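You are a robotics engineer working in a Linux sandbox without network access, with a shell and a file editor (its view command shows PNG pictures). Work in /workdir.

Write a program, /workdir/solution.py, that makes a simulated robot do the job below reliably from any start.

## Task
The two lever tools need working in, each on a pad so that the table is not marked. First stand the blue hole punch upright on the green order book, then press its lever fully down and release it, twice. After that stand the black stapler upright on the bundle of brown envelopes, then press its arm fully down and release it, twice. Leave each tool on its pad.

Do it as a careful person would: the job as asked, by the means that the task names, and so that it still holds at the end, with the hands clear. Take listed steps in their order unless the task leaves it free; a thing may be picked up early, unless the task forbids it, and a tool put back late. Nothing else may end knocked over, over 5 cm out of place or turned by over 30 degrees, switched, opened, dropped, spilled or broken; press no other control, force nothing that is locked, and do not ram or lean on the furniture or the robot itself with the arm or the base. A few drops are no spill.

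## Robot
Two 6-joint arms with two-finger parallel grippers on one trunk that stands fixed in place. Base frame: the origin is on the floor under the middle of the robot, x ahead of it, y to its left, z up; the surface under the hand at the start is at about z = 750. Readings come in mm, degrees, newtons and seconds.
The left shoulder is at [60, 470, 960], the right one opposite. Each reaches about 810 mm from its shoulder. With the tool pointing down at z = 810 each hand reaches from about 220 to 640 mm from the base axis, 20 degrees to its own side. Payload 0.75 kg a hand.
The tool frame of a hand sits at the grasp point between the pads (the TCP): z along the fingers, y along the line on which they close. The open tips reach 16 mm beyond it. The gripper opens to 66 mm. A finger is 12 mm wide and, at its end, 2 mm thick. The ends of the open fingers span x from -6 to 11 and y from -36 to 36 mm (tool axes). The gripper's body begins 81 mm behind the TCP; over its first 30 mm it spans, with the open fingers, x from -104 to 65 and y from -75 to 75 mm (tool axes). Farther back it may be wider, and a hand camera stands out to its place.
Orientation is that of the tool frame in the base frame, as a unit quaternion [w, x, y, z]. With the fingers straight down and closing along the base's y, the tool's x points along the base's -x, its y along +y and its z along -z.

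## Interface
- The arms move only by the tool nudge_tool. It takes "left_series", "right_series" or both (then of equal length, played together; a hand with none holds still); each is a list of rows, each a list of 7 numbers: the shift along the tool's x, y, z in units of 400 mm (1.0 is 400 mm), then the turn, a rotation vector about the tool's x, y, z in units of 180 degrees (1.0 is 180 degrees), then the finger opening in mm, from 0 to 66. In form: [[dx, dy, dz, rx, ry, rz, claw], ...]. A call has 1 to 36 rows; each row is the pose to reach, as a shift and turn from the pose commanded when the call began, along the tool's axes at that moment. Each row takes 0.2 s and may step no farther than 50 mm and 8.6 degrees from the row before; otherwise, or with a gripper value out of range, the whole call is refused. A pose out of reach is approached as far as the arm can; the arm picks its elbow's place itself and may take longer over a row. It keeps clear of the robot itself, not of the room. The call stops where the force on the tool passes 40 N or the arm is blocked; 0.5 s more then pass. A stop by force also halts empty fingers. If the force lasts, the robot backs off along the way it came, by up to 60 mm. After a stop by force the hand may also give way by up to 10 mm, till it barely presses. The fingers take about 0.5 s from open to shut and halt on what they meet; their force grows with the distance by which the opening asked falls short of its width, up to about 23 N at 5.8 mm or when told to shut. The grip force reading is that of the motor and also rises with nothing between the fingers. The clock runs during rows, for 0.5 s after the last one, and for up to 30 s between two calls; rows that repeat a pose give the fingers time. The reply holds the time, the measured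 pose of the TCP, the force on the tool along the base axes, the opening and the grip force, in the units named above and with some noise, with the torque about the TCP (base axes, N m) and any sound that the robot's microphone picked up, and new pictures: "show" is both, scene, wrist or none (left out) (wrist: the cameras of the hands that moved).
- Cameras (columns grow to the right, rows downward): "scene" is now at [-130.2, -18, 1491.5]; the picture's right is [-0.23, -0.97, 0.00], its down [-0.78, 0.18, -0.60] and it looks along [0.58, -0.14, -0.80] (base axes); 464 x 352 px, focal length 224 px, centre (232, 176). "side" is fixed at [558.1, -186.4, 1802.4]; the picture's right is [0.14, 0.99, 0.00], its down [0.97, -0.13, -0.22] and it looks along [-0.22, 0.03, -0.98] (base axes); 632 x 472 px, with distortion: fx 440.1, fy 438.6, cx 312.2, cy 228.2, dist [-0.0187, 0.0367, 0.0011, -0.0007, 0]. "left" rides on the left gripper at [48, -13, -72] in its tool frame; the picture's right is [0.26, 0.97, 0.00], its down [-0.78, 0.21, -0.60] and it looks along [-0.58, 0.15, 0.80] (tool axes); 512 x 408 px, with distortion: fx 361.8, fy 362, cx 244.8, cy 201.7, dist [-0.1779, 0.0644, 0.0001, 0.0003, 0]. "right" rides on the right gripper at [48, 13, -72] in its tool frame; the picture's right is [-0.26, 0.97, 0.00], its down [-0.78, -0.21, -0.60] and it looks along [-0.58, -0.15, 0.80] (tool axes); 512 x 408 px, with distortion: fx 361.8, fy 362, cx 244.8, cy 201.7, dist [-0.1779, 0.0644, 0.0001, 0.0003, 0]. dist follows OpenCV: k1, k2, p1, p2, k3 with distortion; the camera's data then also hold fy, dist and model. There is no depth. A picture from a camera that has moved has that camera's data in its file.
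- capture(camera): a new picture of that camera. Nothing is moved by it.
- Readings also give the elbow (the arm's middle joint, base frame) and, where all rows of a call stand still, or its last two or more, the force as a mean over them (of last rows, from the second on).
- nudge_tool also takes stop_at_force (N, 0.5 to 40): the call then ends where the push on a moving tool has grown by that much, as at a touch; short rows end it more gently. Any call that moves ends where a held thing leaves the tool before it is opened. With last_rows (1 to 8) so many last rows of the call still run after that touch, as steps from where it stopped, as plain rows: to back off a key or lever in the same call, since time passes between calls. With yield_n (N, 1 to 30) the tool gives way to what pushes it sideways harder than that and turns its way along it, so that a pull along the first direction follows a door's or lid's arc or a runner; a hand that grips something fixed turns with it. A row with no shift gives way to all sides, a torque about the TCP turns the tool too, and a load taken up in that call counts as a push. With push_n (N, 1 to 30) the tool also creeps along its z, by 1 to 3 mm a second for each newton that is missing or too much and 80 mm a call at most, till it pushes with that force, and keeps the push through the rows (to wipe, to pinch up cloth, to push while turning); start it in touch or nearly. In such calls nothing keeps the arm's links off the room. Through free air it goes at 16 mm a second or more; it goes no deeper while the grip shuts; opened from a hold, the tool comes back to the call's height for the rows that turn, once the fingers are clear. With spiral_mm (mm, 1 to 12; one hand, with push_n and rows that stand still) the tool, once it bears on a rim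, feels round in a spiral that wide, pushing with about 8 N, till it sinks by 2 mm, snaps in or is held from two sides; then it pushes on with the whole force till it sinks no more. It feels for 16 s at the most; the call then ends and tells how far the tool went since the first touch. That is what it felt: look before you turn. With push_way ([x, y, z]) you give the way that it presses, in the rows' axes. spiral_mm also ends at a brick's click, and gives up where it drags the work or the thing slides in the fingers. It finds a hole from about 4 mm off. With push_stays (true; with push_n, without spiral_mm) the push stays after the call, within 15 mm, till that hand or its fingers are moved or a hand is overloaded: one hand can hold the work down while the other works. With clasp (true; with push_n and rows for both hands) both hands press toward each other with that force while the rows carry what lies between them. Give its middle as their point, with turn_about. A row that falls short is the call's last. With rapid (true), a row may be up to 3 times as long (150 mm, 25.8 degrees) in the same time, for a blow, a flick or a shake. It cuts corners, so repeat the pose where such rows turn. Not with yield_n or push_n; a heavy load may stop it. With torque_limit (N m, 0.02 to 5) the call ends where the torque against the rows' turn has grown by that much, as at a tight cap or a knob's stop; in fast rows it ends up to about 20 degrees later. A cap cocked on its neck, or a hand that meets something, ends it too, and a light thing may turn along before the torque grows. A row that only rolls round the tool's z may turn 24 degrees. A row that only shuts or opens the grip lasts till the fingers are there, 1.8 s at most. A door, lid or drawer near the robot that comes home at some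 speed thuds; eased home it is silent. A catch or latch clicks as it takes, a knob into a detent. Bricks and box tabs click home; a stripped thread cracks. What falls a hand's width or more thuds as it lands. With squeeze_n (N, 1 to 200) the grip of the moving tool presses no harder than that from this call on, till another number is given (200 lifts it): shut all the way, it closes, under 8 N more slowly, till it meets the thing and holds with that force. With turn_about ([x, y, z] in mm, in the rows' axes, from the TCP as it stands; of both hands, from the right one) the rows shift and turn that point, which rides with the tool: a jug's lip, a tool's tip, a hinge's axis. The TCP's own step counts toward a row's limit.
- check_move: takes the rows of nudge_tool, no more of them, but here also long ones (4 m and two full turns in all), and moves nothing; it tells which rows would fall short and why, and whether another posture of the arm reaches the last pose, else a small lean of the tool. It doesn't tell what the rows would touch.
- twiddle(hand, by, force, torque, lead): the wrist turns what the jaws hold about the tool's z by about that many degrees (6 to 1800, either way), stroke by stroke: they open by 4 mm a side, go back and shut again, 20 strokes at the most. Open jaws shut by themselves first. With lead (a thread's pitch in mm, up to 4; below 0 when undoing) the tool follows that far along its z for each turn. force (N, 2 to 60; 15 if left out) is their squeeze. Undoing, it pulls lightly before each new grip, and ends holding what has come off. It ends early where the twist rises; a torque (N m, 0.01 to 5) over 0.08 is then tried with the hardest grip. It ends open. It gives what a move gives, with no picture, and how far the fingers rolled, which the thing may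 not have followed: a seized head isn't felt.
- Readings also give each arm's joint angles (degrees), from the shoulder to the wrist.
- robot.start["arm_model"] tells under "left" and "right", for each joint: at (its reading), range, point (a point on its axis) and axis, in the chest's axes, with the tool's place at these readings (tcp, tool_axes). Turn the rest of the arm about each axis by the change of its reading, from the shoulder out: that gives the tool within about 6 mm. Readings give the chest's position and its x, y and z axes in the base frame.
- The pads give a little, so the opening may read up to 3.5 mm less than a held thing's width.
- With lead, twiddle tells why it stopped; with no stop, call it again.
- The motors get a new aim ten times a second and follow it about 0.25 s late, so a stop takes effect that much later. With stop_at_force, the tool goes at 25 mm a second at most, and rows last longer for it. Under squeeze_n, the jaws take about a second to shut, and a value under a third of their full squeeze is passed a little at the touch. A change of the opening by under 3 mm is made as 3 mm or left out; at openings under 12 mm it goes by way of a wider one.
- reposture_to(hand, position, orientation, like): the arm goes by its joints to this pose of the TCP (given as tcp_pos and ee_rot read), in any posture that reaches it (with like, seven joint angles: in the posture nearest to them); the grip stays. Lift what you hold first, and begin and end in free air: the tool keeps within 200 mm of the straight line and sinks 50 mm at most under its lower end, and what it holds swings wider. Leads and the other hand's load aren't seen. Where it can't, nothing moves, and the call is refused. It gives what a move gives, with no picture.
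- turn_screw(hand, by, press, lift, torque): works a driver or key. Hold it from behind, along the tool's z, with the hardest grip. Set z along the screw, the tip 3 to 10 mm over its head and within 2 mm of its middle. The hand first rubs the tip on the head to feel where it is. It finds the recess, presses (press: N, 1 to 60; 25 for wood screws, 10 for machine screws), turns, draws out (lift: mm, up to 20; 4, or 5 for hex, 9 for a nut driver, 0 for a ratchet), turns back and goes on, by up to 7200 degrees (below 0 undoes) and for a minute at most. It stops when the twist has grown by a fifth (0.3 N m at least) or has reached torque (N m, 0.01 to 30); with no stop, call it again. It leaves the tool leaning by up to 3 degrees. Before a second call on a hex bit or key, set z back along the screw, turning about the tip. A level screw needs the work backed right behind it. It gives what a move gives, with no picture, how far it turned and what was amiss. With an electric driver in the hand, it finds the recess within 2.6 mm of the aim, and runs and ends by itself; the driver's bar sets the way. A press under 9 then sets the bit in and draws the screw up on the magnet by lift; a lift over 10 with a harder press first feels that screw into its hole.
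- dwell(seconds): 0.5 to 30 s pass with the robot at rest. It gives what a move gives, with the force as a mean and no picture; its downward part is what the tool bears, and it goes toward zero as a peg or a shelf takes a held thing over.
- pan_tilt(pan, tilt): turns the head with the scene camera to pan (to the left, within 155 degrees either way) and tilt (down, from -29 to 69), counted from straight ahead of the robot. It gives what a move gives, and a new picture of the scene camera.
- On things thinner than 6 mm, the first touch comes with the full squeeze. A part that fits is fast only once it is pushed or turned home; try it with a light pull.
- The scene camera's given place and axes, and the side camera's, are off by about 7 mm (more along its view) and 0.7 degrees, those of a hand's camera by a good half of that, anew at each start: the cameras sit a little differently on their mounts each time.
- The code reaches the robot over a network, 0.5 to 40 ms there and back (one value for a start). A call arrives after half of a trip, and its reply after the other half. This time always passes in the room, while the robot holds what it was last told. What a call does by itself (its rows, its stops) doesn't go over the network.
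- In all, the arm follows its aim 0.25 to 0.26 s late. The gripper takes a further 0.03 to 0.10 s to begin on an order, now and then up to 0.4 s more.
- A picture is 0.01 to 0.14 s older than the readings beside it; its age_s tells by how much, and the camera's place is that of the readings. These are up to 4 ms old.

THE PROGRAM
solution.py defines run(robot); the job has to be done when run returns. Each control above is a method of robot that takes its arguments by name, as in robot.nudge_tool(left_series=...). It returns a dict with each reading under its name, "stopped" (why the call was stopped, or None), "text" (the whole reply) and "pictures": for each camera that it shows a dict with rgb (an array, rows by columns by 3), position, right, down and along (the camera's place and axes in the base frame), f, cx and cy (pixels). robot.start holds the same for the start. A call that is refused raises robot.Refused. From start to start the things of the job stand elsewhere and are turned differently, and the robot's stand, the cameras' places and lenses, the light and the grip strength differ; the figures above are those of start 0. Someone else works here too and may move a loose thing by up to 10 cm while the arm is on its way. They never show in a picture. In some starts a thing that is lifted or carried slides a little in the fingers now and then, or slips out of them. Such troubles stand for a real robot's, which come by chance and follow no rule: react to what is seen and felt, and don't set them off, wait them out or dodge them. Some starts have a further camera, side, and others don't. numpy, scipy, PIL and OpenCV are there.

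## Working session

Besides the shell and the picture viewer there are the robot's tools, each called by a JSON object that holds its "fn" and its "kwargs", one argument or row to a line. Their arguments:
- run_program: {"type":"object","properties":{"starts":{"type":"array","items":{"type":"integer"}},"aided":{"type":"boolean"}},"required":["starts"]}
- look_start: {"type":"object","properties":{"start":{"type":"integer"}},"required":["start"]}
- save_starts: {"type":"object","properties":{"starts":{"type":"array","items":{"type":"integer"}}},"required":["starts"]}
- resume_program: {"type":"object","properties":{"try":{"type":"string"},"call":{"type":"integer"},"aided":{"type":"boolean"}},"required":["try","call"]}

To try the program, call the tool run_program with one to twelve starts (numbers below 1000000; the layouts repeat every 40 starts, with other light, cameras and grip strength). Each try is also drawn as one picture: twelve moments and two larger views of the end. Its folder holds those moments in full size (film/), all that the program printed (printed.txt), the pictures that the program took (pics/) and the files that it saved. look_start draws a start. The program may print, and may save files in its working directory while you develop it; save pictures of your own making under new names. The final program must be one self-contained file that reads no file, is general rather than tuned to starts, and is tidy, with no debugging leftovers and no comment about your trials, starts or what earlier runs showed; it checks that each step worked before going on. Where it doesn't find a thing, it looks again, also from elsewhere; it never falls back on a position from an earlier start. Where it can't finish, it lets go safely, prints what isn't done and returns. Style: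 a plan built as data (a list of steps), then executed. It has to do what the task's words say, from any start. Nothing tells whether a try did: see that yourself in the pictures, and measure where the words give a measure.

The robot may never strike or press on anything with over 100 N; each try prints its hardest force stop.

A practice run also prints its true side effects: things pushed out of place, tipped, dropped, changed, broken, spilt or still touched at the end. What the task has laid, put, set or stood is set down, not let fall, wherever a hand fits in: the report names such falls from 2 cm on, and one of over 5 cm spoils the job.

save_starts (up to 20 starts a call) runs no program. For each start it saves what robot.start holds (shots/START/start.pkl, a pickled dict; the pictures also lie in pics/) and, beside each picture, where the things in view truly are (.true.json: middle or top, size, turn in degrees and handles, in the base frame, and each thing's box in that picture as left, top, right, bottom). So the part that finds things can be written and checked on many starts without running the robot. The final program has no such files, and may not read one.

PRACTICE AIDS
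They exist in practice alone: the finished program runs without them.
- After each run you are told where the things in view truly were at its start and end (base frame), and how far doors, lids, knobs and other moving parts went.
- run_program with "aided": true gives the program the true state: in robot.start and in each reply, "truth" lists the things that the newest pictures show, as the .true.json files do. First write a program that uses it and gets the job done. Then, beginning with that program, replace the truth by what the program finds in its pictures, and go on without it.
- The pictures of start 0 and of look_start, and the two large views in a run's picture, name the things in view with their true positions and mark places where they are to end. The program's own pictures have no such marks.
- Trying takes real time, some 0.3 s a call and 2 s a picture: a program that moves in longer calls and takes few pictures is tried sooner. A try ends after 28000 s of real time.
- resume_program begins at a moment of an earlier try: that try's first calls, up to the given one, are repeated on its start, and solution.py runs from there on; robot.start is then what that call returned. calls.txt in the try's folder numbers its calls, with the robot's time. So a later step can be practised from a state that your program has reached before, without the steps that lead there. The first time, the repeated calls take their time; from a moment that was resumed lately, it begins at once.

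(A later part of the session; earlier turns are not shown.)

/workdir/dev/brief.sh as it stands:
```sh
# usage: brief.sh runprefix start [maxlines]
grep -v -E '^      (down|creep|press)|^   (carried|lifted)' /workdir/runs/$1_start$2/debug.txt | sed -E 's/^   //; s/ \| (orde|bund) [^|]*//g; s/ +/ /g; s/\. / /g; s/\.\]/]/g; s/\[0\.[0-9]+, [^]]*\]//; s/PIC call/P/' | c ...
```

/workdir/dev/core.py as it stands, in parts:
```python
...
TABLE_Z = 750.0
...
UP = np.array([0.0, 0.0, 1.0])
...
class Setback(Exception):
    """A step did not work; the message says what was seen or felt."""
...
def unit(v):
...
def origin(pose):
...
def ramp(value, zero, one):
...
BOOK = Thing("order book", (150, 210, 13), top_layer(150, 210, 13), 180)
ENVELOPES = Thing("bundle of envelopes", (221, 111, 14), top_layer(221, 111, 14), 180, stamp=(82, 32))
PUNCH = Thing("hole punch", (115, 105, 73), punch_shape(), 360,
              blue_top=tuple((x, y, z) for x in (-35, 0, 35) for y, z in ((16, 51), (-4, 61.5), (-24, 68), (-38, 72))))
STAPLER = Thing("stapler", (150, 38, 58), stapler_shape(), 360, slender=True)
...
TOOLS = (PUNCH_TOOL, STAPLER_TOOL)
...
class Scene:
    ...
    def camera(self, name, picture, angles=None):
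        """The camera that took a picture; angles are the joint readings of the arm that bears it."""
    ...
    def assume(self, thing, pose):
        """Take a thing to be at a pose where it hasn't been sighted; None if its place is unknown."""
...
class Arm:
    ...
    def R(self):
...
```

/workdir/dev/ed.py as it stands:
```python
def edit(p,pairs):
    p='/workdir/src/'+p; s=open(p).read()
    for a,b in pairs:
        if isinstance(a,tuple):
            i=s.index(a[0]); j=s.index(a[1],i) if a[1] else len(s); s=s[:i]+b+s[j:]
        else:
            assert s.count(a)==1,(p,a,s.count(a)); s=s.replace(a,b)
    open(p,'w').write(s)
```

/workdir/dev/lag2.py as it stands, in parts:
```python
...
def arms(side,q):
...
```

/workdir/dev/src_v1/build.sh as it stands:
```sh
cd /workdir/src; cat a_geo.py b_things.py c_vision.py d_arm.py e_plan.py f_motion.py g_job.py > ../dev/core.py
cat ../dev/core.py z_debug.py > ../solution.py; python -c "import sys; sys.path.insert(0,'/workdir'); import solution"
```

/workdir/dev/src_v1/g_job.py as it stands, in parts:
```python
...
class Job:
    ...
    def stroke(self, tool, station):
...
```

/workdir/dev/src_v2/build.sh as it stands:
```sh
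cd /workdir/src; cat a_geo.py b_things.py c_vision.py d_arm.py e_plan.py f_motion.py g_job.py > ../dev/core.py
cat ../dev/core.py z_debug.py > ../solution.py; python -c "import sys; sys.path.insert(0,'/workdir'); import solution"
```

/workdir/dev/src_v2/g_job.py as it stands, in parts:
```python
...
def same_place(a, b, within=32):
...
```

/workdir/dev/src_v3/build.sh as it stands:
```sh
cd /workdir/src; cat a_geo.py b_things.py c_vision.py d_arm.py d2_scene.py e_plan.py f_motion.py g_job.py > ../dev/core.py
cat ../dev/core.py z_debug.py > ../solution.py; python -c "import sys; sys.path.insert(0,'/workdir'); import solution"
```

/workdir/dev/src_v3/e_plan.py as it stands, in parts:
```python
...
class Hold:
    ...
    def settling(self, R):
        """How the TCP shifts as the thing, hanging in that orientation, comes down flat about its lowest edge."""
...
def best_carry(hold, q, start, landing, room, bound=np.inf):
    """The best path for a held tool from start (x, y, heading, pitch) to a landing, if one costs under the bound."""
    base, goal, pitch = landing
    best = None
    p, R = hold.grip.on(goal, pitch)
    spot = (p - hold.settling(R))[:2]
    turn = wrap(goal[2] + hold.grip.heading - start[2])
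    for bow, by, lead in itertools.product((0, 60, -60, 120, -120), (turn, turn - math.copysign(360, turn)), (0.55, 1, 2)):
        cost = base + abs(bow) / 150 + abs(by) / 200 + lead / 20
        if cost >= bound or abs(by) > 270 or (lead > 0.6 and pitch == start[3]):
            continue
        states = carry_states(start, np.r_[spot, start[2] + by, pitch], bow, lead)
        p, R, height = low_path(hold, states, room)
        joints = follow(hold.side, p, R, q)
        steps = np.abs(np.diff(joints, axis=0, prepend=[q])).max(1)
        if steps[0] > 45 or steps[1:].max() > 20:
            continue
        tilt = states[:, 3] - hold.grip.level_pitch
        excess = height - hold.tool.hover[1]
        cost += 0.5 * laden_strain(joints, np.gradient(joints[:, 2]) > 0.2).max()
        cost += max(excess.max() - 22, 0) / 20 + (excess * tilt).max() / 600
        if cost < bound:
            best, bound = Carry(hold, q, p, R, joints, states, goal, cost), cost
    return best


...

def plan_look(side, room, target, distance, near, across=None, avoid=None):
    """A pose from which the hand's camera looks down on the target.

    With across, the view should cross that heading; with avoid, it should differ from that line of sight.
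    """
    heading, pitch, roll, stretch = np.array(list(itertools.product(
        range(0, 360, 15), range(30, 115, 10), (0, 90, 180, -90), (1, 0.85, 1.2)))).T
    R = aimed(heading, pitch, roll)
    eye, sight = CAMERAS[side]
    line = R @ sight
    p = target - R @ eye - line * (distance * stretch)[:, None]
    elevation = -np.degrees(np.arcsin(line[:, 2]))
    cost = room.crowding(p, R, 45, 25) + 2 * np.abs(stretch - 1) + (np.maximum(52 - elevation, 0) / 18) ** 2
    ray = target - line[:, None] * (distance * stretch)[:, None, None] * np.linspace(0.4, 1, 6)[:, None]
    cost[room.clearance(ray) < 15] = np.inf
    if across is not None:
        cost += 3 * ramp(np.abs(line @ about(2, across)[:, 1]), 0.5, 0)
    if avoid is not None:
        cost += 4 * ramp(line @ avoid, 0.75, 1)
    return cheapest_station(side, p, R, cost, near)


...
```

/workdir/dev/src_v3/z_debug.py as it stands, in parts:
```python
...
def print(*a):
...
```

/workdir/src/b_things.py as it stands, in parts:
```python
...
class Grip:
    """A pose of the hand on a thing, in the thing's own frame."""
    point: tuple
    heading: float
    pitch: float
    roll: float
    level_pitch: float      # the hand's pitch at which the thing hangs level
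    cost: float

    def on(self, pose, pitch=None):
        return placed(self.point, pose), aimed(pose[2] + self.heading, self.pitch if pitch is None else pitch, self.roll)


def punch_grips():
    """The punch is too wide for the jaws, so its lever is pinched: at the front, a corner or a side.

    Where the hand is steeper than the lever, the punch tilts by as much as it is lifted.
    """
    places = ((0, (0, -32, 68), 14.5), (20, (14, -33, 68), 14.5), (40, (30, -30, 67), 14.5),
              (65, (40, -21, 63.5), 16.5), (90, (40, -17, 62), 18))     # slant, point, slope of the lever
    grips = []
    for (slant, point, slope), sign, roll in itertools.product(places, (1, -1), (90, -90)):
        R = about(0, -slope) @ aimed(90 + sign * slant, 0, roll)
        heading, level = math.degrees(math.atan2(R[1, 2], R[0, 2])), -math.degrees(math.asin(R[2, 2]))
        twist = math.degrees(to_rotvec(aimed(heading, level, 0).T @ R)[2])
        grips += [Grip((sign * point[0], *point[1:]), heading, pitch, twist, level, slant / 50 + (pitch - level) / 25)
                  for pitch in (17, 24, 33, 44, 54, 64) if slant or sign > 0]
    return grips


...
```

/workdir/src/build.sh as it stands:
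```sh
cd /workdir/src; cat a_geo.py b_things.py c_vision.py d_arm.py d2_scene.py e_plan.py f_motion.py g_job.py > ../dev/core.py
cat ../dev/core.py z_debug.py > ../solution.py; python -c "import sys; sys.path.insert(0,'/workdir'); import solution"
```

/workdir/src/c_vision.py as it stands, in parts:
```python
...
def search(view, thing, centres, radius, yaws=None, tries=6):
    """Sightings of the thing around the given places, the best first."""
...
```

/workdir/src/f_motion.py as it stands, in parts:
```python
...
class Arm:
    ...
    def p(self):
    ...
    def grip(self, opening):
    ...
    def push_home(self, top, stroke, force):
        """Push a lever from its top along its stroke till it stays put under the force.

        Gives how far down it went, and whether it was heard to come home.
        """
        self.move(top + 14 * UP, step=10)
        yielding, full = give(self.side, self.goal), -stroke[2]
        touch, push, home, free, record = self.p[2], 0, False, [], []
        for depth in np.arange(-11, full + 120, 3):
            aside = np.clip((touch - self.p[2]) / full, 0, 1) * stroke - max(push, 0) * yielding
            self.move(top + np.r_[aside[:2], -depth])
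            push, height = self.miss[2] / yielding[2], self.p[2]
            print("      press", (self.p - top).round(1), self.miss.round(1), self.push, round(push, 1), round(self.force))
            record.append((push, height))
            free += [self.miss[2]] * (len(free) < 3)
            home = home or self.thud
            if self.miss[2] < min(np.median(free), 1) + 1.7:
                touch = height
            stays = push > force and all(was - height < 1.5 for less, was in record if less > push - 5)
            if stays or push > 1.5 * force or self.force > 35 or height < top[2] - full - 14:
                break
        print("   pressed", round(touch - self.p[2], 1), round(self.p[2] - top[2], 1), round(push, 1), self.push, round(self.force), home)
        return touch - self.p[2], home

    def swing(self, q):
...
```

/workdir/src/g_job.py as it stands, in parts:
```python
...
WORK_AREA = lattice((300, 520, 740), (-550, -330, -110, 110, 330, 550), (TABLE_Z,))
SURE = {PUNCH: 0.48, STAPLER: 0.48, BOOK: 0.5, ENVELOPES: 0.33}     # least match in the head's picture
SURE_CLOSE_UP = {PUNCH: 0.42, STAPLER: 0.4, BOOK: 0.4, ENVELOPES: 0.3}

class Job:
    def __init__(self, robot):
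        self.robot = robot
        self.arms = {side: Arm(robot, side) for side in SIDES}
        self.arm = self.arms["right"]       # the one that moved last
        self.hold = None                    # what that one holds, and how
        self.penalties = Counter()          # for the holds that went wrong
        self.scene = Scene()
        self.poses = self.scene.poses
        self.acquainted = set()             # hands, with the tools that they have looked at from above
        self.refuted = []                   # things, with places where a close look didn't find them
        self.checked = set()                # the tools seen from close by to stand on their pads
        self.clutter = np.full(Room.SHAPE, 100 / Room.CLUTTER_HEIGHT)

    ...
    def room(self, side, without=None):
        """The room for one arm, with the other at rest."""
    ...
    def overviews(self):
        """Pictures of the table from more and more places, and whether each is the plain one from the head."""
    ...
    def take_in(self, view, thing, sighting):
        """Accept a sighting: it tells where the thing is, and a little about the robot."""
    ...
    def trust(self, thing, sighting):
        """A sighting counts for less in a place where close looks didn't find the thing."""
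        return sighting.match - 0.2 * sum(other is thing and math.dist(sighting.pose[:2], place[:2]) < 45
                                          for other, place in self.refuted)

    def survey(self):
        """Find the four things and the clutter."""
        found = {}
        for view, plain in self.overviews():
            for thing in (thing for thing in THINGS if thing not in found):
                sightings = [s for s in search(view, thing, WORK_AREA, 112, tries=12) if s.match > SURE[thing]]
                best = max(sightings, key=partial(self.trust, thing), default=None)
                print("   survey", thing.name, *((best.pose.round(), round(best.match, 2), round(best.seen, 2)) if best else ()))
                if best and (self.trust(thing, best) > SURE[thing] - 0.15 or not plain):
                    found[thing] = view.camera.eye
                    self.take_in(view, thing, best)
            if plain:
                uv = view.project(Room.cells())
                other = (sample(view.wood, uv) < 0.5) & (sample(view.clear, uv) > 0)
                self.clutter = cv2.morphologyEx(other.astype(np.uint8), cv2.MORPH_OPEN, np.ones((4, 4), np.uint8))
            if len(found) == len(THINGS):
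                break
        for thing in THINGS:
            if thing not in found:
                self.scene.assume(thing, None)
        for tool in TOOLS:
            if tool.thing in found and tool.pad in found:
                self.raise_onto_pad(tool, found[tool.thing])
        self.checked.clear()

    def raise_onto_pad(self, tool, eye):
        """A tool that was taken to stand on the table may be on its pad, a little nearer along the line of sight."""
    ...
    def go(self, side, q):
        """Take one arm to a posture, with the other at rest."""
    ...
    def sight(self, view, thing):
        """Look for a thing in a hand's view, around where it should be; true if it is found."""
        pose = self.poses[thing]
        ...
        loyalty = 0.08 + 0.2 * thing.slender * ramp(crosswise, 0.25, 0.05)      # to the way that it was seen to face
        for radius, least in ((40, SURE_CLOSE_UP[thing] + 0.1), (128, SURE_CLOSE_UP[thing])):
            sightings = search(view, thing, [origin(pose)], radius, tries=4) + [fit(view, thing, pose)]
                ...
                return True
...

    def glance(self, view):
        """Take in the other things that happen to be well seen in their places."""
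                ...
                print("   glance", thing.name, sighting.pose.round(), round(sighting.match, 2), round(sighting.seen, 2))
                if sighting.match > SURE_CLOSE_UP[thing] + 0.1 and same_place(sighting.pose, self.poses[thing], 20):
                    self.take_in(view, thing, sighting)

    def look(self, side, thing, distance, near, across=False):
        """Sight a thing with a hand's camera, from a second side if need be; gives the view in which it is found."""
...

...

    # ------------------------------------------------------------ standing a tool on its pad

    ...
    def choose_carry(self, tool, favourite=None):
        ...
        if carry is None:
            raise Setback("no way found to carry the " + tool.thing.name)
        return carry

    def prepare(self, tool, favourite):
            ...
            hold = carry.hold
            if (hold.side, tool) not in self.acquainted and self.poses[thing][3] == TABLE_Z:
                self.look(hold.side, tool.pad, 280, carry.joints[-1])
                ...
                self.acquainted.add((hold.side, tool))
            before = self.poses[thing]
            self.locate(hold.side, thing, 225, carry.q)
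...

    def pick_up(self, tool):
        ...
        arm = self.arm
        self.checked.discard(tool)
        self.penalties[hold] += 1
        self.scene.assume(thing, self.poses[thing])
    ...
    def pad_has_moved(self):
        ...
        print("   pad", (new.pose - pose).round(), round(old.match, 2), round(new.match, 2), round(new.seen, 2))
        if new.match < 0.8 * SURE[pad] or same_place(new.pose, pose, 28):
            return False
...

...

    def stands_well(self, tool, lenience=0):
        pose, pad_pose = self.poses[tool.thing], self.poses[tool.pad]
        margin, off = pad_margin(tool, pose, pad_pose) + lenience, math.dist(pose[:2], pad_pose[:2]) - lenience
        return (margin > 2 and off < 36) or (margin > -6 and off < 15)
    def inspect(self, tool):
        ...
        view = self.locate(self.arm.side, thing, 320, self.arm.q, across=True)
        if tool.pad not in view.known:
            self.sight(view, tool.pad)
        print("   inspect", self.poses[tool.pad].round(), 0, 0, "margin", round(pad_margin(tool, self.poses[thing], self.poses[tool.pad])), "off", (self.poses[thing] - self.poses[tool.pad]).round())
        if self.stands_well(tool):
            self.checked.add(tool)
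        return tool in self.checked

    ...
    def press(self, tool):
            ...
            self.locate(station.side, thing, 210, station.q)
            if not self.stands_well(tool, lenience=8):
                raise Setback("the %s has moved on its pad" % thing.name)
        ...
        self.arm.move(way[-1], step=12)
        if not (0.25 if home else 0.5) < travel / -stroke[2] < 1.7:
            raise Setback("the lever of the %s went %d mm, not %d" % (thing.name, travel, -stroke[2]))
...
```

```bash
cd /workdir/dev; python - <<'E'
from ed import edit
edit('e_plan.py',[
("def plan_look(side, room, target, distance, near, across=None, avoid=None):","def plan_look(side, room, target, distance, near, across=None, avoid=()):"),
("with avoid, it should differ from that line of sight.","it should differ from the lines of sight to avoid."),
("    if avoid is not None:\n        cost += 4 * ramp(line @ avoid, 0.75, 1)\n","    for other in avoid:\n        cost += 4 * ramp(line @ other, 0.75, 1)\n"),
])
edit('f_motion.py',[
("        touch, push, home, free, record = self.p[2], 0, False, [], []\n","        touch, push, home, free, record = self.p[2], 0, False, [], []\n        lowest = top[2] - full - 14\n"),
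("self.force > 35 or height < top[2] - full - 14:","self.force > 35 or height < lowest:"),
("        return touch - self.p[2], home\n","        return touch - self.p[2], home and self.p[2] > lowest\n"),
])
edit('g_job.py',[
(("SURE = {","\n\nclass Job"),'''SURE = {PUNCH: 0.48, STAPLER: 0.48, BOOK: 0.5, ENVELOPES: 0.4}      # least match in a view of the whole table
SURE_CLOSE_UP = 0.4
'''),
("# hands, with the tools that they have looked at from above","# hands, with the things that they have looked at from above"),
("        self.refuted = []                   # things, with places where a close look didn't find them\n",
 "        self.refuted = []                   # things, with places where they weren't found again or reached\n        self.poor_lines = []                # things, with places and lines of sight in which they weren't made out\n"),
('''"""A sighting counts for less in a place where close looks didn't find the thing."""''','''"""A sighting counts for less in a place that has been refuted."""'''),
(("    def survey(self):","            if plain:"),'''    def refute(self, thing, why):
        """The setback for a thing that may not be where it seemed to be."""
        self.refuted.append((thing, self.poses[thing]))
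        return Setback(why)

    def survey(self):
        """Find the four things and the clutter. A doubtful sighting is taken only if no view gives a sure one."""
        found, doubtful = {}, []
        for view, plain in self.overviews():
            for thing in (thing for thing in THINGS if thing not in found):
                best = max(search(view, thing, WORK_AREA, 112, tries=12), key=partial(self.trust, thing))
                print("   survey", thing.name, best.pose.round(), round(best.match, 2), round(best.seen, 2))
                if self.trust(thing, best) > SURE[thing]:
                    found[thing] = best
                    self.take_in(view, thing, best)
                elif best.match > SURE[thing] - 0.1:
                    doubtful.append((thing, best))
'''),
(("        for thing in THINGS:\n            if thing not in found:","        self.checked.clear()"),'''        for thing in (thing for thing in THINGS if thing not in found):
            sightings = [sighting for other, sighting in doubtful if other is thing]
            found[thing] = max(sightings, key=partial(self.trust, thing), default=None)
            self.scene.assume(thing, found[thing].pose if sightings else None)
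        for tool in TOOLS:
            if found[tool.thing] and found[tool.pad]:
                self.raise_onto_pad(tool, found[tool.thing].camera.eye)
'''),
("((40, SURE_CLOSE_UP[thing] + 0.1), (128, SURE_CLOSE_UP[thing]))","((40, SURE_CLOSE_UP + 0.1), (128, SURE_CLOSE_UP))"),
("sighting.match > SURE_CLOSE_UP[thing] + 0.1 and","sighting.match > SURE_CLOSE_UP + 0.1 and"),
(("    def look(self, side","    # ------------------------------------------------------------ standing"),'''    def shun(self, view, thing):
        """Keep later looks at the thing in this place away from the view's line of sight."""
        self.poor_lines.append((thing, self.poses[thing], unit(origin(self.poses[thing]) - view.camera.eye)))

    def locate(self, side, thing, distance, near, across=False):
        """Sight a thing with a hand's camera, from a second side if need be; gives the view in which it is found."""
        pose = self.poses[thing]
        target, length = origin(pose) + 0.4 * thing.size[2] * UP, pose[2] if across and thing.slender else None
        for _ in range(2):
            avoid = [line for other, place, line in self.poor_lines if other is thing and same_place(place, pose, 25)]
            station = plan_look(side, self.room(side), target, distance, near, length, avoid)
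            if station.cost == np.inf:
                break
            self.go(side, station.q)
            self.arm.grip(66)
            view = self.arm.view(self.scene)
            if self.sight(view, thing):
                self.glance(view)
                return view
            self.shun(view, thing)
        raise self.refute(thing, "the %s isn't seen where it was" % thing.name)

    def get_acquainted(self, side, thing, distance, near):
        """Have a hand look at a thing from above, once: that confirms the thing and tells how the arm is off."""
        if (side, thing) not in self.acquainted:
            self.locate(side, thing, distance, near, across=True)
            self.acquainted.add((side, thing))

'''),
('''            raise Setback("no way found to carry the " + tool.thing.name)''','''            raise self.refute(tool.thing, "no way found to carry the " + tool.thing.name)'''),
(("            if (hold.side, tool) not in self.acquainted","            before = "),'''            if self.poses[thing][3] == TABLE_Z:
                if carry.goal[3] > TABLE_Z:
                    self.get_acquainted(hold.side, tool.pad, 280, carry.joints[-1])
                self.get_acquainted(hold.side, thing, 320, self.arms[hold.side].rest)
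'''),
("new.match < 0.8 * SURE[pad] or","new.match < SURE[pad] or"),
("        if tool.pad not in view.known:\n            self.sight(view, tool.pad)\n",
 "        if tool.pad not in view.known and not self.sight(view, tool.pad):\n            self.shun(view, thing)\n            raise Setback(\"the %s isn't seen under the %s\" % (tool.pad.name, thing.name))\n"),
("        if not (0.25 if home else 0.5) < travel / -stroke[2] < 1.7:","        if not (home or 0.5 < travel / -stroke[2] < 1.7):"),
])
E
sh ../src/build.sh; sed -n '/def refute/,/def raise_onto_pad/p' ../src/g_job.py
```

```text
    def refute(self, thing, why):
        """The setback for a thing that may not be where it seemed to be."""
        self.refuted.append((thing, self.poses[thing]))
        return Setback(why)

    def survey(self):
        """Find the four things and the clutter. A doubtful sighting is taken only if no view gives a sure one."""
        found, doubtful = {}, []
        for view, plain in self.overviews():
            for thing in (thing for thing in THINGS if thing not in found):
                best = max(search(view, thing, WORK_AREA, 112, tries=12), key=partial(self.trust, thing))
                print("   survey", thing.name, best.pose.round(), round(best.match, 2), round(best.seen, 2))
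                if self.trust(thing, best) > SURE[thing]:
                    found[thing] = best
                    self.take_in(view, thing, best)
                elif best.match > SURE[thing] - 0.1:
                    doubtful.append((thing, best))
            if plain:
                uv = view.project(Room.cells())
                other = (sample(view.wood, uv) < 0.5) & (sample(view.clear, uv) > 0)
                self.clutter = cv2.morphologyEx(other.astype(np.uint8), cv2.MORPH_OPEN, np.ones((4, 4), np.uint8))
            if len(found) == len(THINGS):
                break
        for thing in (thing for thing in THINGS if thing not in found):
            sightings = [sighting for other, sighting in doubtful if other is thing]
            found[thing] = max(sightings, key=partial(self.trust, thing), default=None)
            self.scene.assume(thing, found[thing].pose if sightings else None)
        for tool in TOOLS:
            if found[tool.thing] and found[tool.pad]:
                self.raise_onto_pad(tool, found[tool.thing].camera.eye)
        self.checked.clear()

    def raise_onto_pad(self, tool, eye):
```

```bash
cd /workdir/dev; python - <<'E'
from ed import edit
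edit('g_job.py',[
("        self.checked = set()                # the tools seen from close by to stand on their pads\n",
 "        self.settled = set()                # the tools seen from close by to stand on their pads\n        self.checked = set()                # those of them that were seen so since the last survey\n"),
("        self.checked.discard(tool)\n","        self.settled.discard(tool)\n        self.checked.discard(tool)\n"),
("    def stands_well(self, tool, lenience=0):\n        pose, pad_pose = self.poses[tool.thing], self.poses[tool.pad]\n",
 "    def stands_well(self, tool):\n        pose, pad_pose, lenience = self.poses[tool.thing], self.poses[tool.pad], 8 * (tool in self.settled)\n"),
("            self.checked.add(tool)\n","            self.settled.add(tool)\n            self.checked.add(tool)\n"),
("self.stands_well(tool, lenience=8)","self.stands_well(tool)"),
])
E
sh ../src/build.sh; cat > t23.py <<'E'
import glob,re,numpy as np,math
rows=[]
for d in sorted(glob.glob('/workdir/runs/01[4-9]_*/debug.txt')):
    plan=None
    for l in open(d):
        n=[float(x) for x in re.findall(r'-?\d+\.?\d*',l)]
        if l.startswith('   plan'): plan=n; closed=None
        if l.startswith('   closed'): closed=n[0]
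        if l.startswith('   lifted'): lifted=n[0]
        if l.startswith('   set '): sw=n[-1]
        if l.startswith('   look hole'): seen=n
        if l.startswith('   inspect') and plan and closed and sw<20 and plan[6]>760:
            h=math.radians(plan[5]); e=np.array(seen[:2])-plan[3:5]
            rows.append((plan[1],plan[0],e@[-math.sin(h),math.cos(h)],e@[math.cos(h),math.sin(h)],(seen[2]-plan[5]+180)%360-180,closed,sw,d.split('/')[-2])); plan=None
for p in sorted({r[0] for r in rows}):
    r=[x for x in rows if x[0]==p]; a=np.array([x[2:7] for x in r])
    print(p,len(r),'along',a[:,0].mean().round(),a[:,0].std().round(),'across',a[:,1].mean().round(),a[:,1].std().round(),'yaw sd',a[:,2].std().round(),'|',' '.join('%d:%d,%d'%(x[1],x[2],x[3]) for x in r))
E
python t23.py
```

```text
17.0 14 along 4.0 4.0 across -2.0 4.0 yaw sd 1.0 | 90:4,-6 90:5,-2 90:0,-1 90:3,-8 90:6,-1 90:5,-5 90:6,3 90:5,-6 90:4,-2 90:3,0 90:3,-3 90:1,3 90:11,3 90:-7,0
24.0 10 along 8.0 6.0 across -4.0 8.0 yaw sd 2.0 | 90:8,4 131:1,-17 69:4,1 90:16,-7 111:1,7 69:7,4 111:8,-16 69:3,-1 111:2,-6 90:20,-4
33.0 6 along 9.0 7.0 across -3.0 8.0 yaw sd 2.0 | 156:-1,-16 90:19,4 69:4,4 90:13,-10 90:4,2 111:11,0
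44.0 7 along 13.0 7.0 across -4.0 7.0 yaw sd 3.0 | 111:18,-19 90:19,-2 69:13,0 111:5,-9 111:2,-4 111:21,3 90:10,2
54.0 6 along 16.0 4.0 across -1.0 5.0 yaw sd 4.0 | 69:16,4 90:14,4 111:17,-2 111:16,-8 90:23,-5 90:9,0
64.0 3 along 20.0 2.0 across -2.0 3.0 yaw sd 0.0 | 90:17,0 90:23,0 90:20,-5
```

```bash
cd /workdir/dev; python - <<'E'
from ed import edit
edit('b_things.py',[
("    cost: float\n\n    def on","    cost: float\n    slide: float = 0        # by how much the thing works out of the fingers as it is lifted\n\n    def on"),
("heading, pitch, twist, level, slant / 50 + (pitch - level) / 25)\n","heading, pitch, twist, level,\n                       cost=slant / 50 + (pitch - level) / 25, slide=(pitch - 5) / 3)\n"),
])
edit('e_plan.py',[("    spot = (p - hold.settling(R))[:2]\n","    spot = (p - hold.settling(R) - hold.grip.slide * R[:, 2])[:2]\n")])
E
sh ../src/build.sh
```

```text
(no output)
```

{"fn": "run_program", "kwargs": {
  "starts": [100,1061,1028,1040,1016,1045,1038,1060,1025,1064],
  "aided": true
}}

```text
start 100: the program ran to its end; ended at 258 s after 213 calls; force stops 0; side effects: none; picture: runs/022_start100/film.png
truly, at the start (base frame, mm): hole punch middle [315.0, -343.0, 769.0], turned 62.0 degrees; order book middle [620.0, -271.0, 756.0], turned -97.0 degrees; hole punch lever middle [324.0, -348.0, 808.0], turned to -0.0 degrees (shut 0.0, open 16.0); stapler middle [316.0, 202.0, 766.0], turned 114.0 degrees; bundle of envelopes middle [557.0, 26.0, 757.0], turned 146.0 degrees; stapler arm middle [315.0, 203.0, 791.0], turned to -0.0 degrees (shut 0.0, open 9.0)
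truly, at the end (base frame, mm): hole punch middle [623.0, -276.0, 782.0], turned -4.0 degrees; order book middle [621.0, -271.0, 756.0], turned -97.0 degrees; hole punch lever middle [622.0, -286.0, 821.0], turned to -0.0 degrees (shut 0.0, open 16.0); stapler middle [554.0, 27.0, 780.0], turned 146.0 degrees; bundle of envelopes middle [557.0, 26.0, 757.0], turned 146.0 degrees; stapler arm middle [552.0, 28.0, 805.0], turned to -0.0 degrees (shut 0.0, open 9.0)
truly, parts that move: hole punch lever turns from 0 (shut) to 16 (open) degrees: -0 at the start, -0 to 16 on the way, -0 at the end; stapler arm turns from 0 (shut) to 9 (open) degrees: -0 at the start, -0 to 9 on the way, -0 at the end

start 1061: the program ran to its end; ended at 273 s after 227 calls; force stops 0; side effects: none; picture: runs/022_start1061/film.png
truly, at the start (base frame, mm): hole punch middle [319.0, -198.0, 769.0], turned -173.0 degrees; order book middle [571.0, -242.0, 756.0], turned 161.0 degrees; hole punch lever middle [318.0, -188.0, 808.0], turned to -0.0 degrees (shut 0.0, open 16.0); stapler middle [406.0, 134.0, 766.0], turned 29.0 degrees; bundle of envelopes middle [633.0, 72.0, 757.0], turned -171.0 degrees; stapler arm middle [407.0, 135.0, 791.0], turned to -0.0 degrees (shut 0.0, open 9.0)
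truly, at the end (base frame, mm): hole punch middle [565.0, -241.0, 782.0], turned -109.0 degrees; order book middle [572.0, -242.0, 756.0], turned 161.0 degrees; hole punch lever middle [555.0, -238.0, 821.0], turned to -0.0 degrees (shut 0.0, open 16.0); stapler middle [623.0, 66.0, 780.0], turned -5.0 degrees; bundle of envelopes middle [636.0, 70.0, 757.0], turned -170.0 degrees; stapler arm middle [624.0, 66.0, 805.0], turned to -0.0 degrees (shut 0.0, open 9.0)
truly, parts that move: hole punch lever turns from 0 (shut) to 16 (open) degrees: -0 at the start, -0 to 16 on the way, -0 at the end; stapler arm turns from 0 (shut) to 9 (open) degrees: -0 at the start, -0 to 9 on the way, -0 at the end

start 1028: the program ran to its end; ended at 240 s after 203 calls; force stops 0; side effects: none; picture: runs/022_start1028/film.png
truly, at the start (base frame, mm): hole punch middle [313.0, -236.0, 769.0], turned -10.0 degrees; order book middle [594.0, -202.0, 756.0], turned -80.0 degrees; hole punch lever middle [311.0, -246.0, 808.0], turned to -0.0 degrees (shut 0.0, open 16.0); stapler middle [359.0, 233.0, 766.0], turned 39.0 degrees; bundle of envelopes middle [510.0, 164.0, 757.0], turned 90.0 degrees; stapler arm middle [360.0, 234.0, 791.0], turned to -0.0 degrees (shut 0.0, open 9.0)
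truly, at the end (base frame, mm): hole punch middle [593.0, -198.0, 782.0], turned -80.0 degrees; order book middle [595.0, -202.0, 756.0], turned -80.0 degrees; hole punch lever middle [583.0, -200.0, 821.0], turned to -0.0 degrees (shut 0.0, open 16.0); stapler middle [513.0, 165.0, 780.0], turned 90.0 degrees; bundle of envelopes middle [512.0, 163.0, 757.0], turned 90.0 degrees; stapler arm middle [513.0, 166.0, 805.0], turned to -0.0 degrees (shut 0.0, open 9.0)
truly, parts that move: hole punch lever turns from 0 (shut) to 16 (open) degrees: -0 at the start, -0 to 16 on the way, -0 at the end; stapler arm turns from 0 (shut) to 9 (open) degrees: -0 at the start, -0 to 9 on the way, -0 at the end

start 1040: the program ran to its end; ended at 254 s after 214 calls; force stops 0; side effects: none; picture: runs/022_start1040/film.png
truly, at the start (base frame, mm): hole punch middle [350.0, -402.0, 769.0], turned -7.0 degrees; order book middle [615.0, -286.0, 756.0], turned 92.0 degrees; hole punch lever middle [349.0, -412.0, 808.0], turned to -0.0 degrees (shut 0.0, open 16.0); stapler middle [307.0, -37.0, 766.0], turned -62.0 degrees; bundle of envelopes middle [558.0, 37.0, 757.0], turned -147.0 degrees; stapler arm middle [308.0, -38.0, 791.0], turned to -0.0 degrees (shut 0.0, open 9.0)
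truly, at the end (base frame, mm): hole punch middle [612.0, -275.0, 782.0], turned -88.0 degrees; order book middle [616.0, -286.0, 756.0], turned 92.0 degrees; hole punch lever middle [602.0, -276.0, 821.0], turned to -0.0 degrees (shut 0.0, open 16.0); stapler middle [553.0, 36.0, 780.0], turned -132.0 degrees; bundle of envelopes middle [557.0, 37.0, 757.0], turned -147.0 degrees; stapler arm middle [552.0, 35.0, 805.0], turned to -0.0 degrees (shut 0.0, open 9.0)
truly, parts that move: hole punch lever turns from 0 (shut) to 16 (open) degrees: -0 at the start, -0 to 16 on the way, -0 at the end; stapler arm turns from 0 (shut) to 9 (open) degrees: -0 at the start, -0 to 9 on the way, -0 at the end

start 1016: the program ran to its end; ended at 263 s after 219 calls; force stops 0; side effects: none; picture: runs/022_start1016/film.png
truly, at the start (base frame, mm): hole punch middle [359.0, -330.0, 769.0], turned 179.0 degrees; order book middle [508.0, -79.0, 756.0], turned 89.0 degrees; hole punch lever middle [359.0, -320.0, 808.0], turned to -0.0 degrees (shut 0.0, open 16.0); stapler middle [338.0, 96.0, 766.0], turned 158.0 degrees; bundle of envelopes middle [646.0, 101.0, 757.0], turned -12.0 degrees; stapler arm middle [337.0, 97.0, 791.0], turned to -0.0 degrees (shut 0.0, open 9.0)
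truly, at the end (base frame, mm): hole punch middle [500.0, -75.0, 782.0], turned -92.0 degrees; order book middle [509.0, -78.0, 756.0], turned 89.0 degrees; hole punch lever middle [490.0, -75.0, 821.0], turned to -0.0 degrees (shut 0.0, open 16.0); stapler middle [629.0, 101.0, 780.0], turned 154.0 degrees; bundle of envelopes middle [645.0, 101.0, 757.0], turned -12.0 degrees; stapler arm middle [627.0, 101.0, 805.0], turned to -0.0 degrees (shut 0.0, open 9.0)
truly, parts that move: hole punch lever turns from 0 (shut) to 16 (open) degrees: -0 at the start, -0 to 16 on the way, -0 at the end; stapler arm turns from 0 (shut) to 9 (open) degrees: -0 at the start, -0 to 9 on the way, -0 at the end

start 1045: the program ran to its end; ended at 263 s after 220 calls; force stops 0; side effects: none; picture: runs/022_start1045/film.png
truly, at the start (base frame, mm): hole punch middle [325.0, -350.0, 769.0], turned 8.0 degrees; order book middle [639.0, -282.0, 756.0], turned 87.0 degrees; hole punch lever middle [326.0, -360.0, 808.0], turned to -0.0 degrees (shut 0.0, open 16.0); stapler middle [282.0, -52.0, 766.0], turned 91.0 degrees; bundle of envelopes middle [553.0, 25.0, 757.0], turned 67.0 degrees; stapler arm middle [282.0, -51.0, 791.0], turned to -0.0 degrees (shut 0.0, open 9.0)
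truly, at the end (base frame, mm): hole punch middle [618.0, -285.0, 782.0], turned -93.0 degrees; order book middle [640.0, -282.0, 756.0], turned 87.0 degrees; hole punch lever middle [608.0, -285.0, 821.0], turned to -0.0 degrees (shut 0.0, open 16.0); stapler middle [558.0, 29.0, 780.0], turned 66.0 degrees; bundle of envelopes middle [555.0, 27.0, 757.0], turned 66.0 degrees; stapler arm middle [559.0, 31.0, 805.0], turned to -0.0 degrees (shut 0.0, open 9.0)
truly, parts that move: hole punch lever turns from 0 (shut) to 16 (open) degrees: -0 at the start, -0 to 16 on the way, -0 at the end; stapler arm turns from 0 (shut) to 9 (open) degrees: -0 at the start, -0 to 9 on the way, -0 at the end

start 1038: the program ran to its end; ended at 257 s after 217 calls; force stops 0; side effects: none; picture: runs/022_start1038/film.png
truly, at the start (base frame, mm): hole punch middle [270.0, -148.0, 769.0], turned 7.0 degrees; order book middle [513.0, -111.0, 756.0], turned -91.0 degrees; hole punch lever middle [271.0, -158.0, 808.0], turned to -0.0 degrees (shut 0.0, open 16.0); stapler middle [316.0, 29.0, 766.0], turned -127.0 degrees; bundle of envelopes middle [520.0, 125.0, 757.0], turned 163.0 degrees; stapler arm middle [315.0, 28.0, 791.0], turned to -0.0 degrees (shut 0.0, open 9.0)
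truly, at the end (base frame, mm): hole punch middle [513.0, -113.0, 782.0], turned 0.0 degrees; order book middle [514.0, -110.0, 756.0], turned -91.0 degrees; hole punch lever middle [513.0, -123.0, 821.0], turned to -0.0 degrees (shut 0.0, open 16.0); stapler middle [525.0, 125.0, 780.0], turned -16.0 degrees; bundle of envelopes middle [524.0, 122.0, 757.0], turned 163.0 degrees; stapler arm middle [526.0, 125.0, 805.0], turned to -0.0 degrees (shut 0.0, open 9.0)
truly, parts that move: hole punch lever turns from 0 (shut) to 16 (open) degrees: -0 at the start, -0 to 16 on the way, -0 at the end; stapler arm turns from 0 (shut) to 9 (open) degrees: -0 at the start, -0 to 9 on the way, -0 at the end

start 1060: the program ran to its end; ended at 261 s after 214 calls; force stops 0; side effects: none; picture: runs/022_start1060/film.png
truly, at the start (base frame, mm): hole punch middle [315.0, -343.0, 769.0], turned 62.0 degrees; order book middle [620.0, -271.0, 756.0], turned -97.0 degrees; hole punch lever middle [324.0, -348.0, 808.0], turned to -0.0 degrees (shut 0.0, open 16.0); stapler middle [316.0, 202.0, 766.0], turned 114.0 degrees; bundle of envelopes middle [557.0, 26.0, 757.0], turned 146.0 degrees; stapler arm middle [315.0, 203.0, 791.0], turned to -0.0 degrees (shut 0.0, open 9.0)
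truly, at the end (base frame, mm): hole punch middle [610.0, -267.0, 782.0], turned -97.0 degrees; order book middle [621.0, -271.0, 756.0], turned -97.0 degrees; hole punch lever middle [600.0, -265.0, 821.0], turned to -0.0 degrees (shut 0.0, open 16.0); stapler middle [556.0, 27.0, 780.0], turned 146.0 degrees; bundle of envelopes middle [557.0, 26.0, 757.0], turned 146.0 degrees; stapler arm middle [555.0, 28.0, 805.0], turned to -0.0 degrees (shut 0.0, open 9.0)
truly, parts that move: hole punch lever turns from 0 (shut) to 16 (open) degrees: -0 at the start, -0 to 16 on the way, -0 at the end; stapler arm turns from 0 (shut) to 9 (open) degrees: -0 at the start, -0 to 9 on the way, -0 at the end

start 1025: the program ran to its end; ended at 252 s after 205 calls; force stops 0; side effects: none; picture: runs/022_start1025/film.png
truly, at the start (base frame, mm): hole punch middle [336.0, -272.0, 769.0], turned 120.0 degrees; order book middle [618.0, -155.0, 756.0], turned 77.0 degrees; hole punch lever middle [345.0, -267.0, 808.0], turned to -0.0 degrees (shut 0.0, open 16.0); stapler middle [325.0, 258.0, 766.0], turned -69.0 degrees; bundle of envelopes middle [540.0, 106.0, 757.0], turned -72.0 degrees; stapler arm middle [326.0, 257.0, 791.0], turned to -0.0 degrees (shut 0.0, open 9.0); owl pouch middle [708.0, 363.0, 759.0], its own corners [[597.0, 442.0, 759.0], [591.0, 298.0, 769.0], [624.0, 274.0, 750.0], [891.0, 360.0, 762.0]], 97% lying open
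truly, at the end (base frame, mm): hole punch middle [610.0, -147.0, 782.0], turned -97.0 degrees; order book middle [619.0, -154.0, 756.0], turned 77.0 degrees; hole punch lever middle [600.0, -146.0, 821.0], turned to -0.0 degrees (shut 0.0, open 16.0); stapler middle [539.0, 105.0, 780.0], turned -71.0 degrees; bundle of envelopes middle [542.0, 104.0, 757.0], turned -73.0 degrees; stapler arm middle [540.0, 103.0, 805.0], turned to -0.0 degrees (shut 0.0, open 9.0)
truly, parts that move: hole punch lever turns from 0 (shut) to 16 (open) degrees: -0 at the start, -0 to 16 on the way, -0 at the end; stapler arm turns from 0 (shut) to 9 (open) degrees: -0 at the start, -0 to 9 on the way, -0 at the end

start 1064: the program ran to its end; ended at 261 s after 221 calls; force stops 0; side effects: none; picture: runs/022_start1064/film.png
truly, at the start (base frame, mm): hole punch middle [308.0, -268.0, 769.0], turned -120.0 degrees; order book middle [643.0, -97.0, 756.0], turned 3.0 degrees; hole punch lever middle [299.0, -263.0, 808.0], turned to -0.0 degrees (shut 0.0, open 16.0); stapler middle [447.0, 262.0, 766.0], turned 171.0 degrees; bundle of envelopes middle [574.0, 113.0, 757.0], turned -176.0 degrees; stapler arm middle [446.0, 262.0, 791.0], turned to -0.0 degrees (shut 0.0, open 9.0); wave pouch middle [622.0, -331.0, 759.0], its own corners [[505.0, -260.0, 762.0], [509.0, -406.0, 766.0], [552.0, -427.0, 762.0], [806.0, -318.0, 762.0]], 96% lying open
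truly, at the end (base frame, mm): hole punch middle [644.0, -94.0, 782.0], turned -88.0 degrees; order book middle [643.0, -97.0, 756.0], turned 3.0 degrees; hole punch lever middle [634.0, -95.0, 821.0], turned to -0.0 degrees (shut 0.0, open 16.0); stapler middle [570.0, 114.0, 780.0], turned -175.0 degrees; bundle of envelopes middle [571.0, 114.0, 757.0], turned -176.0 degrees; stapler arm middle [568.0, 113.0, 805.0], turned to -0.0 degrees (shut 0.0, open 9.0)
truly, parts that move: hole punch lever turns from 0 (shut) to 16 (open) degrees: -0 at the start, -0 to 16 on the way, -0 at the end; stapler arm turns from 0 (shut) to 9 (open) degrees: -0 at the start, -0 to 9 on the way, -0 at the end
```

```bash
cd /workdir/dev; python summ.py 022; sh brief.sh 022 1045 1 32 | grep -v -E "^(glance)"
```

```text
022_100 c Gr44 [m19 3,-3] P20/-17/20/30 P20/-17/19/31 | c Gl55 [m33 -3,-0] P15/-12/13/18 P14/-11/13/16 cpu 29
022_1016 c Gr24 [m16 -3,-1] P19/-17/19/29 P18/-18/19/29 | c Gl55 [m18 -12,-1] P16/-13/13/20 P18/-13/13/23 cpu 25
022_1025 c Gr54 [m13 -7,1] P19/-14/18/27 P20/-14/20/28 | c Gl65 [m33 -2,2] P10/-11/14/27 P14/-12/14/27 cpu 29
022_1028 c Gr17 [m10 -2,6] P19/-15/18/28 P17/-14/19/29 | c Gl90 [m32 3,3] P15/-16/14/23 P12/-16/14/25 cpu 25
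022_1038 c c Gr17 [m22 -0,-0] P15/-17/19/30 P19/-18/19/29 | c Gl75 [m34 1,2] P10/-13/12/26 P10/-13/14/26 cpu 28
022_1040 c Gr17 [m11 -3,7] P19/-15/19/28 P19/-14/20/29 | c Gr40 [m15 -2,6] P16/-12/13/15 P15/-12/12/15 cpu 24
022_1045 ? ~ Gr24 [m11 -21,-5] P21/-18/20/29 P11/-19/19/31 | ~ Gr32 [m34 2,1] P12/-10/13/15 P8/-11/12/16 cpu 26
022_1060 c Gr44 [m11 -8,6] P17/-17/20/29 P19/-16/20/30 | c Gl55 [m35 1,-0] P15/-11/13/17 P16/-11/13/20 cpu 26
022_1061 ~ Gr44 [m22 0,1] P20/-20/19/31 P12/-21/19/29 | ? ? Gl32 [m20 -13,-3] P13/-10/12/21 P15/-11/12/20 cpu 33
022_1064 c Gr64 [m21 -1,0] P19/-13/19/24 P19/-13/19/25 | c Gl47 [m34 -1,-1] P15/-13/13/24 P16/-13/13/23 cpu 24
P 6 8.5 ['scene'] hole 325,-350,769 8 t0| stap 282,-52,766 91 t0
survey hole punch [ 326 -365 7 750] 0.74 1.0
survey stapler [283 -56 91 750] 0.84 1.0
survey order book [ 637 -288 87 750] 0.89 1.0
survey bundle of envelopes [551 18 66 750] 0.58 1.0
done: find the tools and the pads
P 10 ['right'] hole 325,-350,769 8 t0| stap 282,-52,766 91 t0
look order book [ 645 -289 86 750] 0.94  0.75
P 14 ['right'] hole 325,-350,769 8 t0| stap 282,-52,766 91 t0
look hole punch [ 326 -352 7 750] 0.7  1.0
P 18 ['right'] hole 325,-350,769 8 t0| stap 282,-52,766 91 t0
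look hole punch [ 314 -355 8 750] 0.68  0.97
plan right 111 24 -85 [ 636 -289 266 763] 1.0 [ -12 37 114 -135 -86 -63] [ 18 38 115 1 -49 -86] z [13 13 13 18 27 29 29 29 29]
P 25 ['right'] hole 325,-350,769 8 t0| stap 282,-52,766 91 t0
close 42 [13 -6 -2] 0.19 0.53
P 31 ['right'] hole 325,-350,769 8 t0| stap 282,-52,766 91 t0
look hole punch [ 319 -357 7 750] 0.71  0.93
plan right 111 24 -85 [ 621 -289 266 763] 1.4 [ -12 37 114 -135 -86 -63] [ 18 36 119 2 -51 -86] z [13 13 13 13 27 29 29 29 29]
P 38 ['right'] hole 325,-350,769 8 t0| stap 282,-52,766 91 t0
close 42 [19 -7 -2] 0.28 0.5
closed 10.1 [-1.8 2.6 0.7]
P 51 70.1 ['scene'] hole 415,-326,789 -22 t4| stap 282,-52,766 91 t0
pad [-0 4 1 0] 0.92 0.92 0.87
P 53 75.6 ['scene'] hole 613,-287,800 -93 t2| stap 282,-52,766 91 t0
pad [5 2 1 0] 0.5 0.5 0.35
set [ 583.1 -301.4 827.1] [2.3 1.3 7.1] 11.6 8.8
P 68 ['right'] hole 616,-286,782 -92 t0| stap 282,-52,766 91 t0
look hole punch [ 615 -294 -94 763] 0.82  1.0
inspect [ 635 -290 86 750] 0 0 margin 11 off [ -21 -5 -180 13]
```

```bash
cd /workdir; wc -l src/*.py solution.py; cat src/build.sh; ls; ls runs 2>/dev/null | tail -5
```

```text
    88 src/a_geo.py
   121 src/b_things.py
   251 src/c_vision.py
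    81 src/d2_scene.py
   127 src/d_arm.py
   233 src/e_plan.py
   187 src/f_motion.py
   432 src/g_job.py
    46 src/x_exp.py
    34 src/z_debug.py
  1554 solution.py
  3154 total
cd /workdir/src; cat a_geo.py b_things.py c_vision.py d_arm.py d2_scene.py e_plan.py f_motion.py g_job.py > ../dev/core.py
cat ../dev/core.py z_debug.py > ../solution.py; python -c "import sys; sys.path.insert(0,'/workdir'); import solution"
dev
pics
runs
shots
solution.py
src
start0
022_start1040
022_start1045
022_start1060
022_start1061
022_start1064
```

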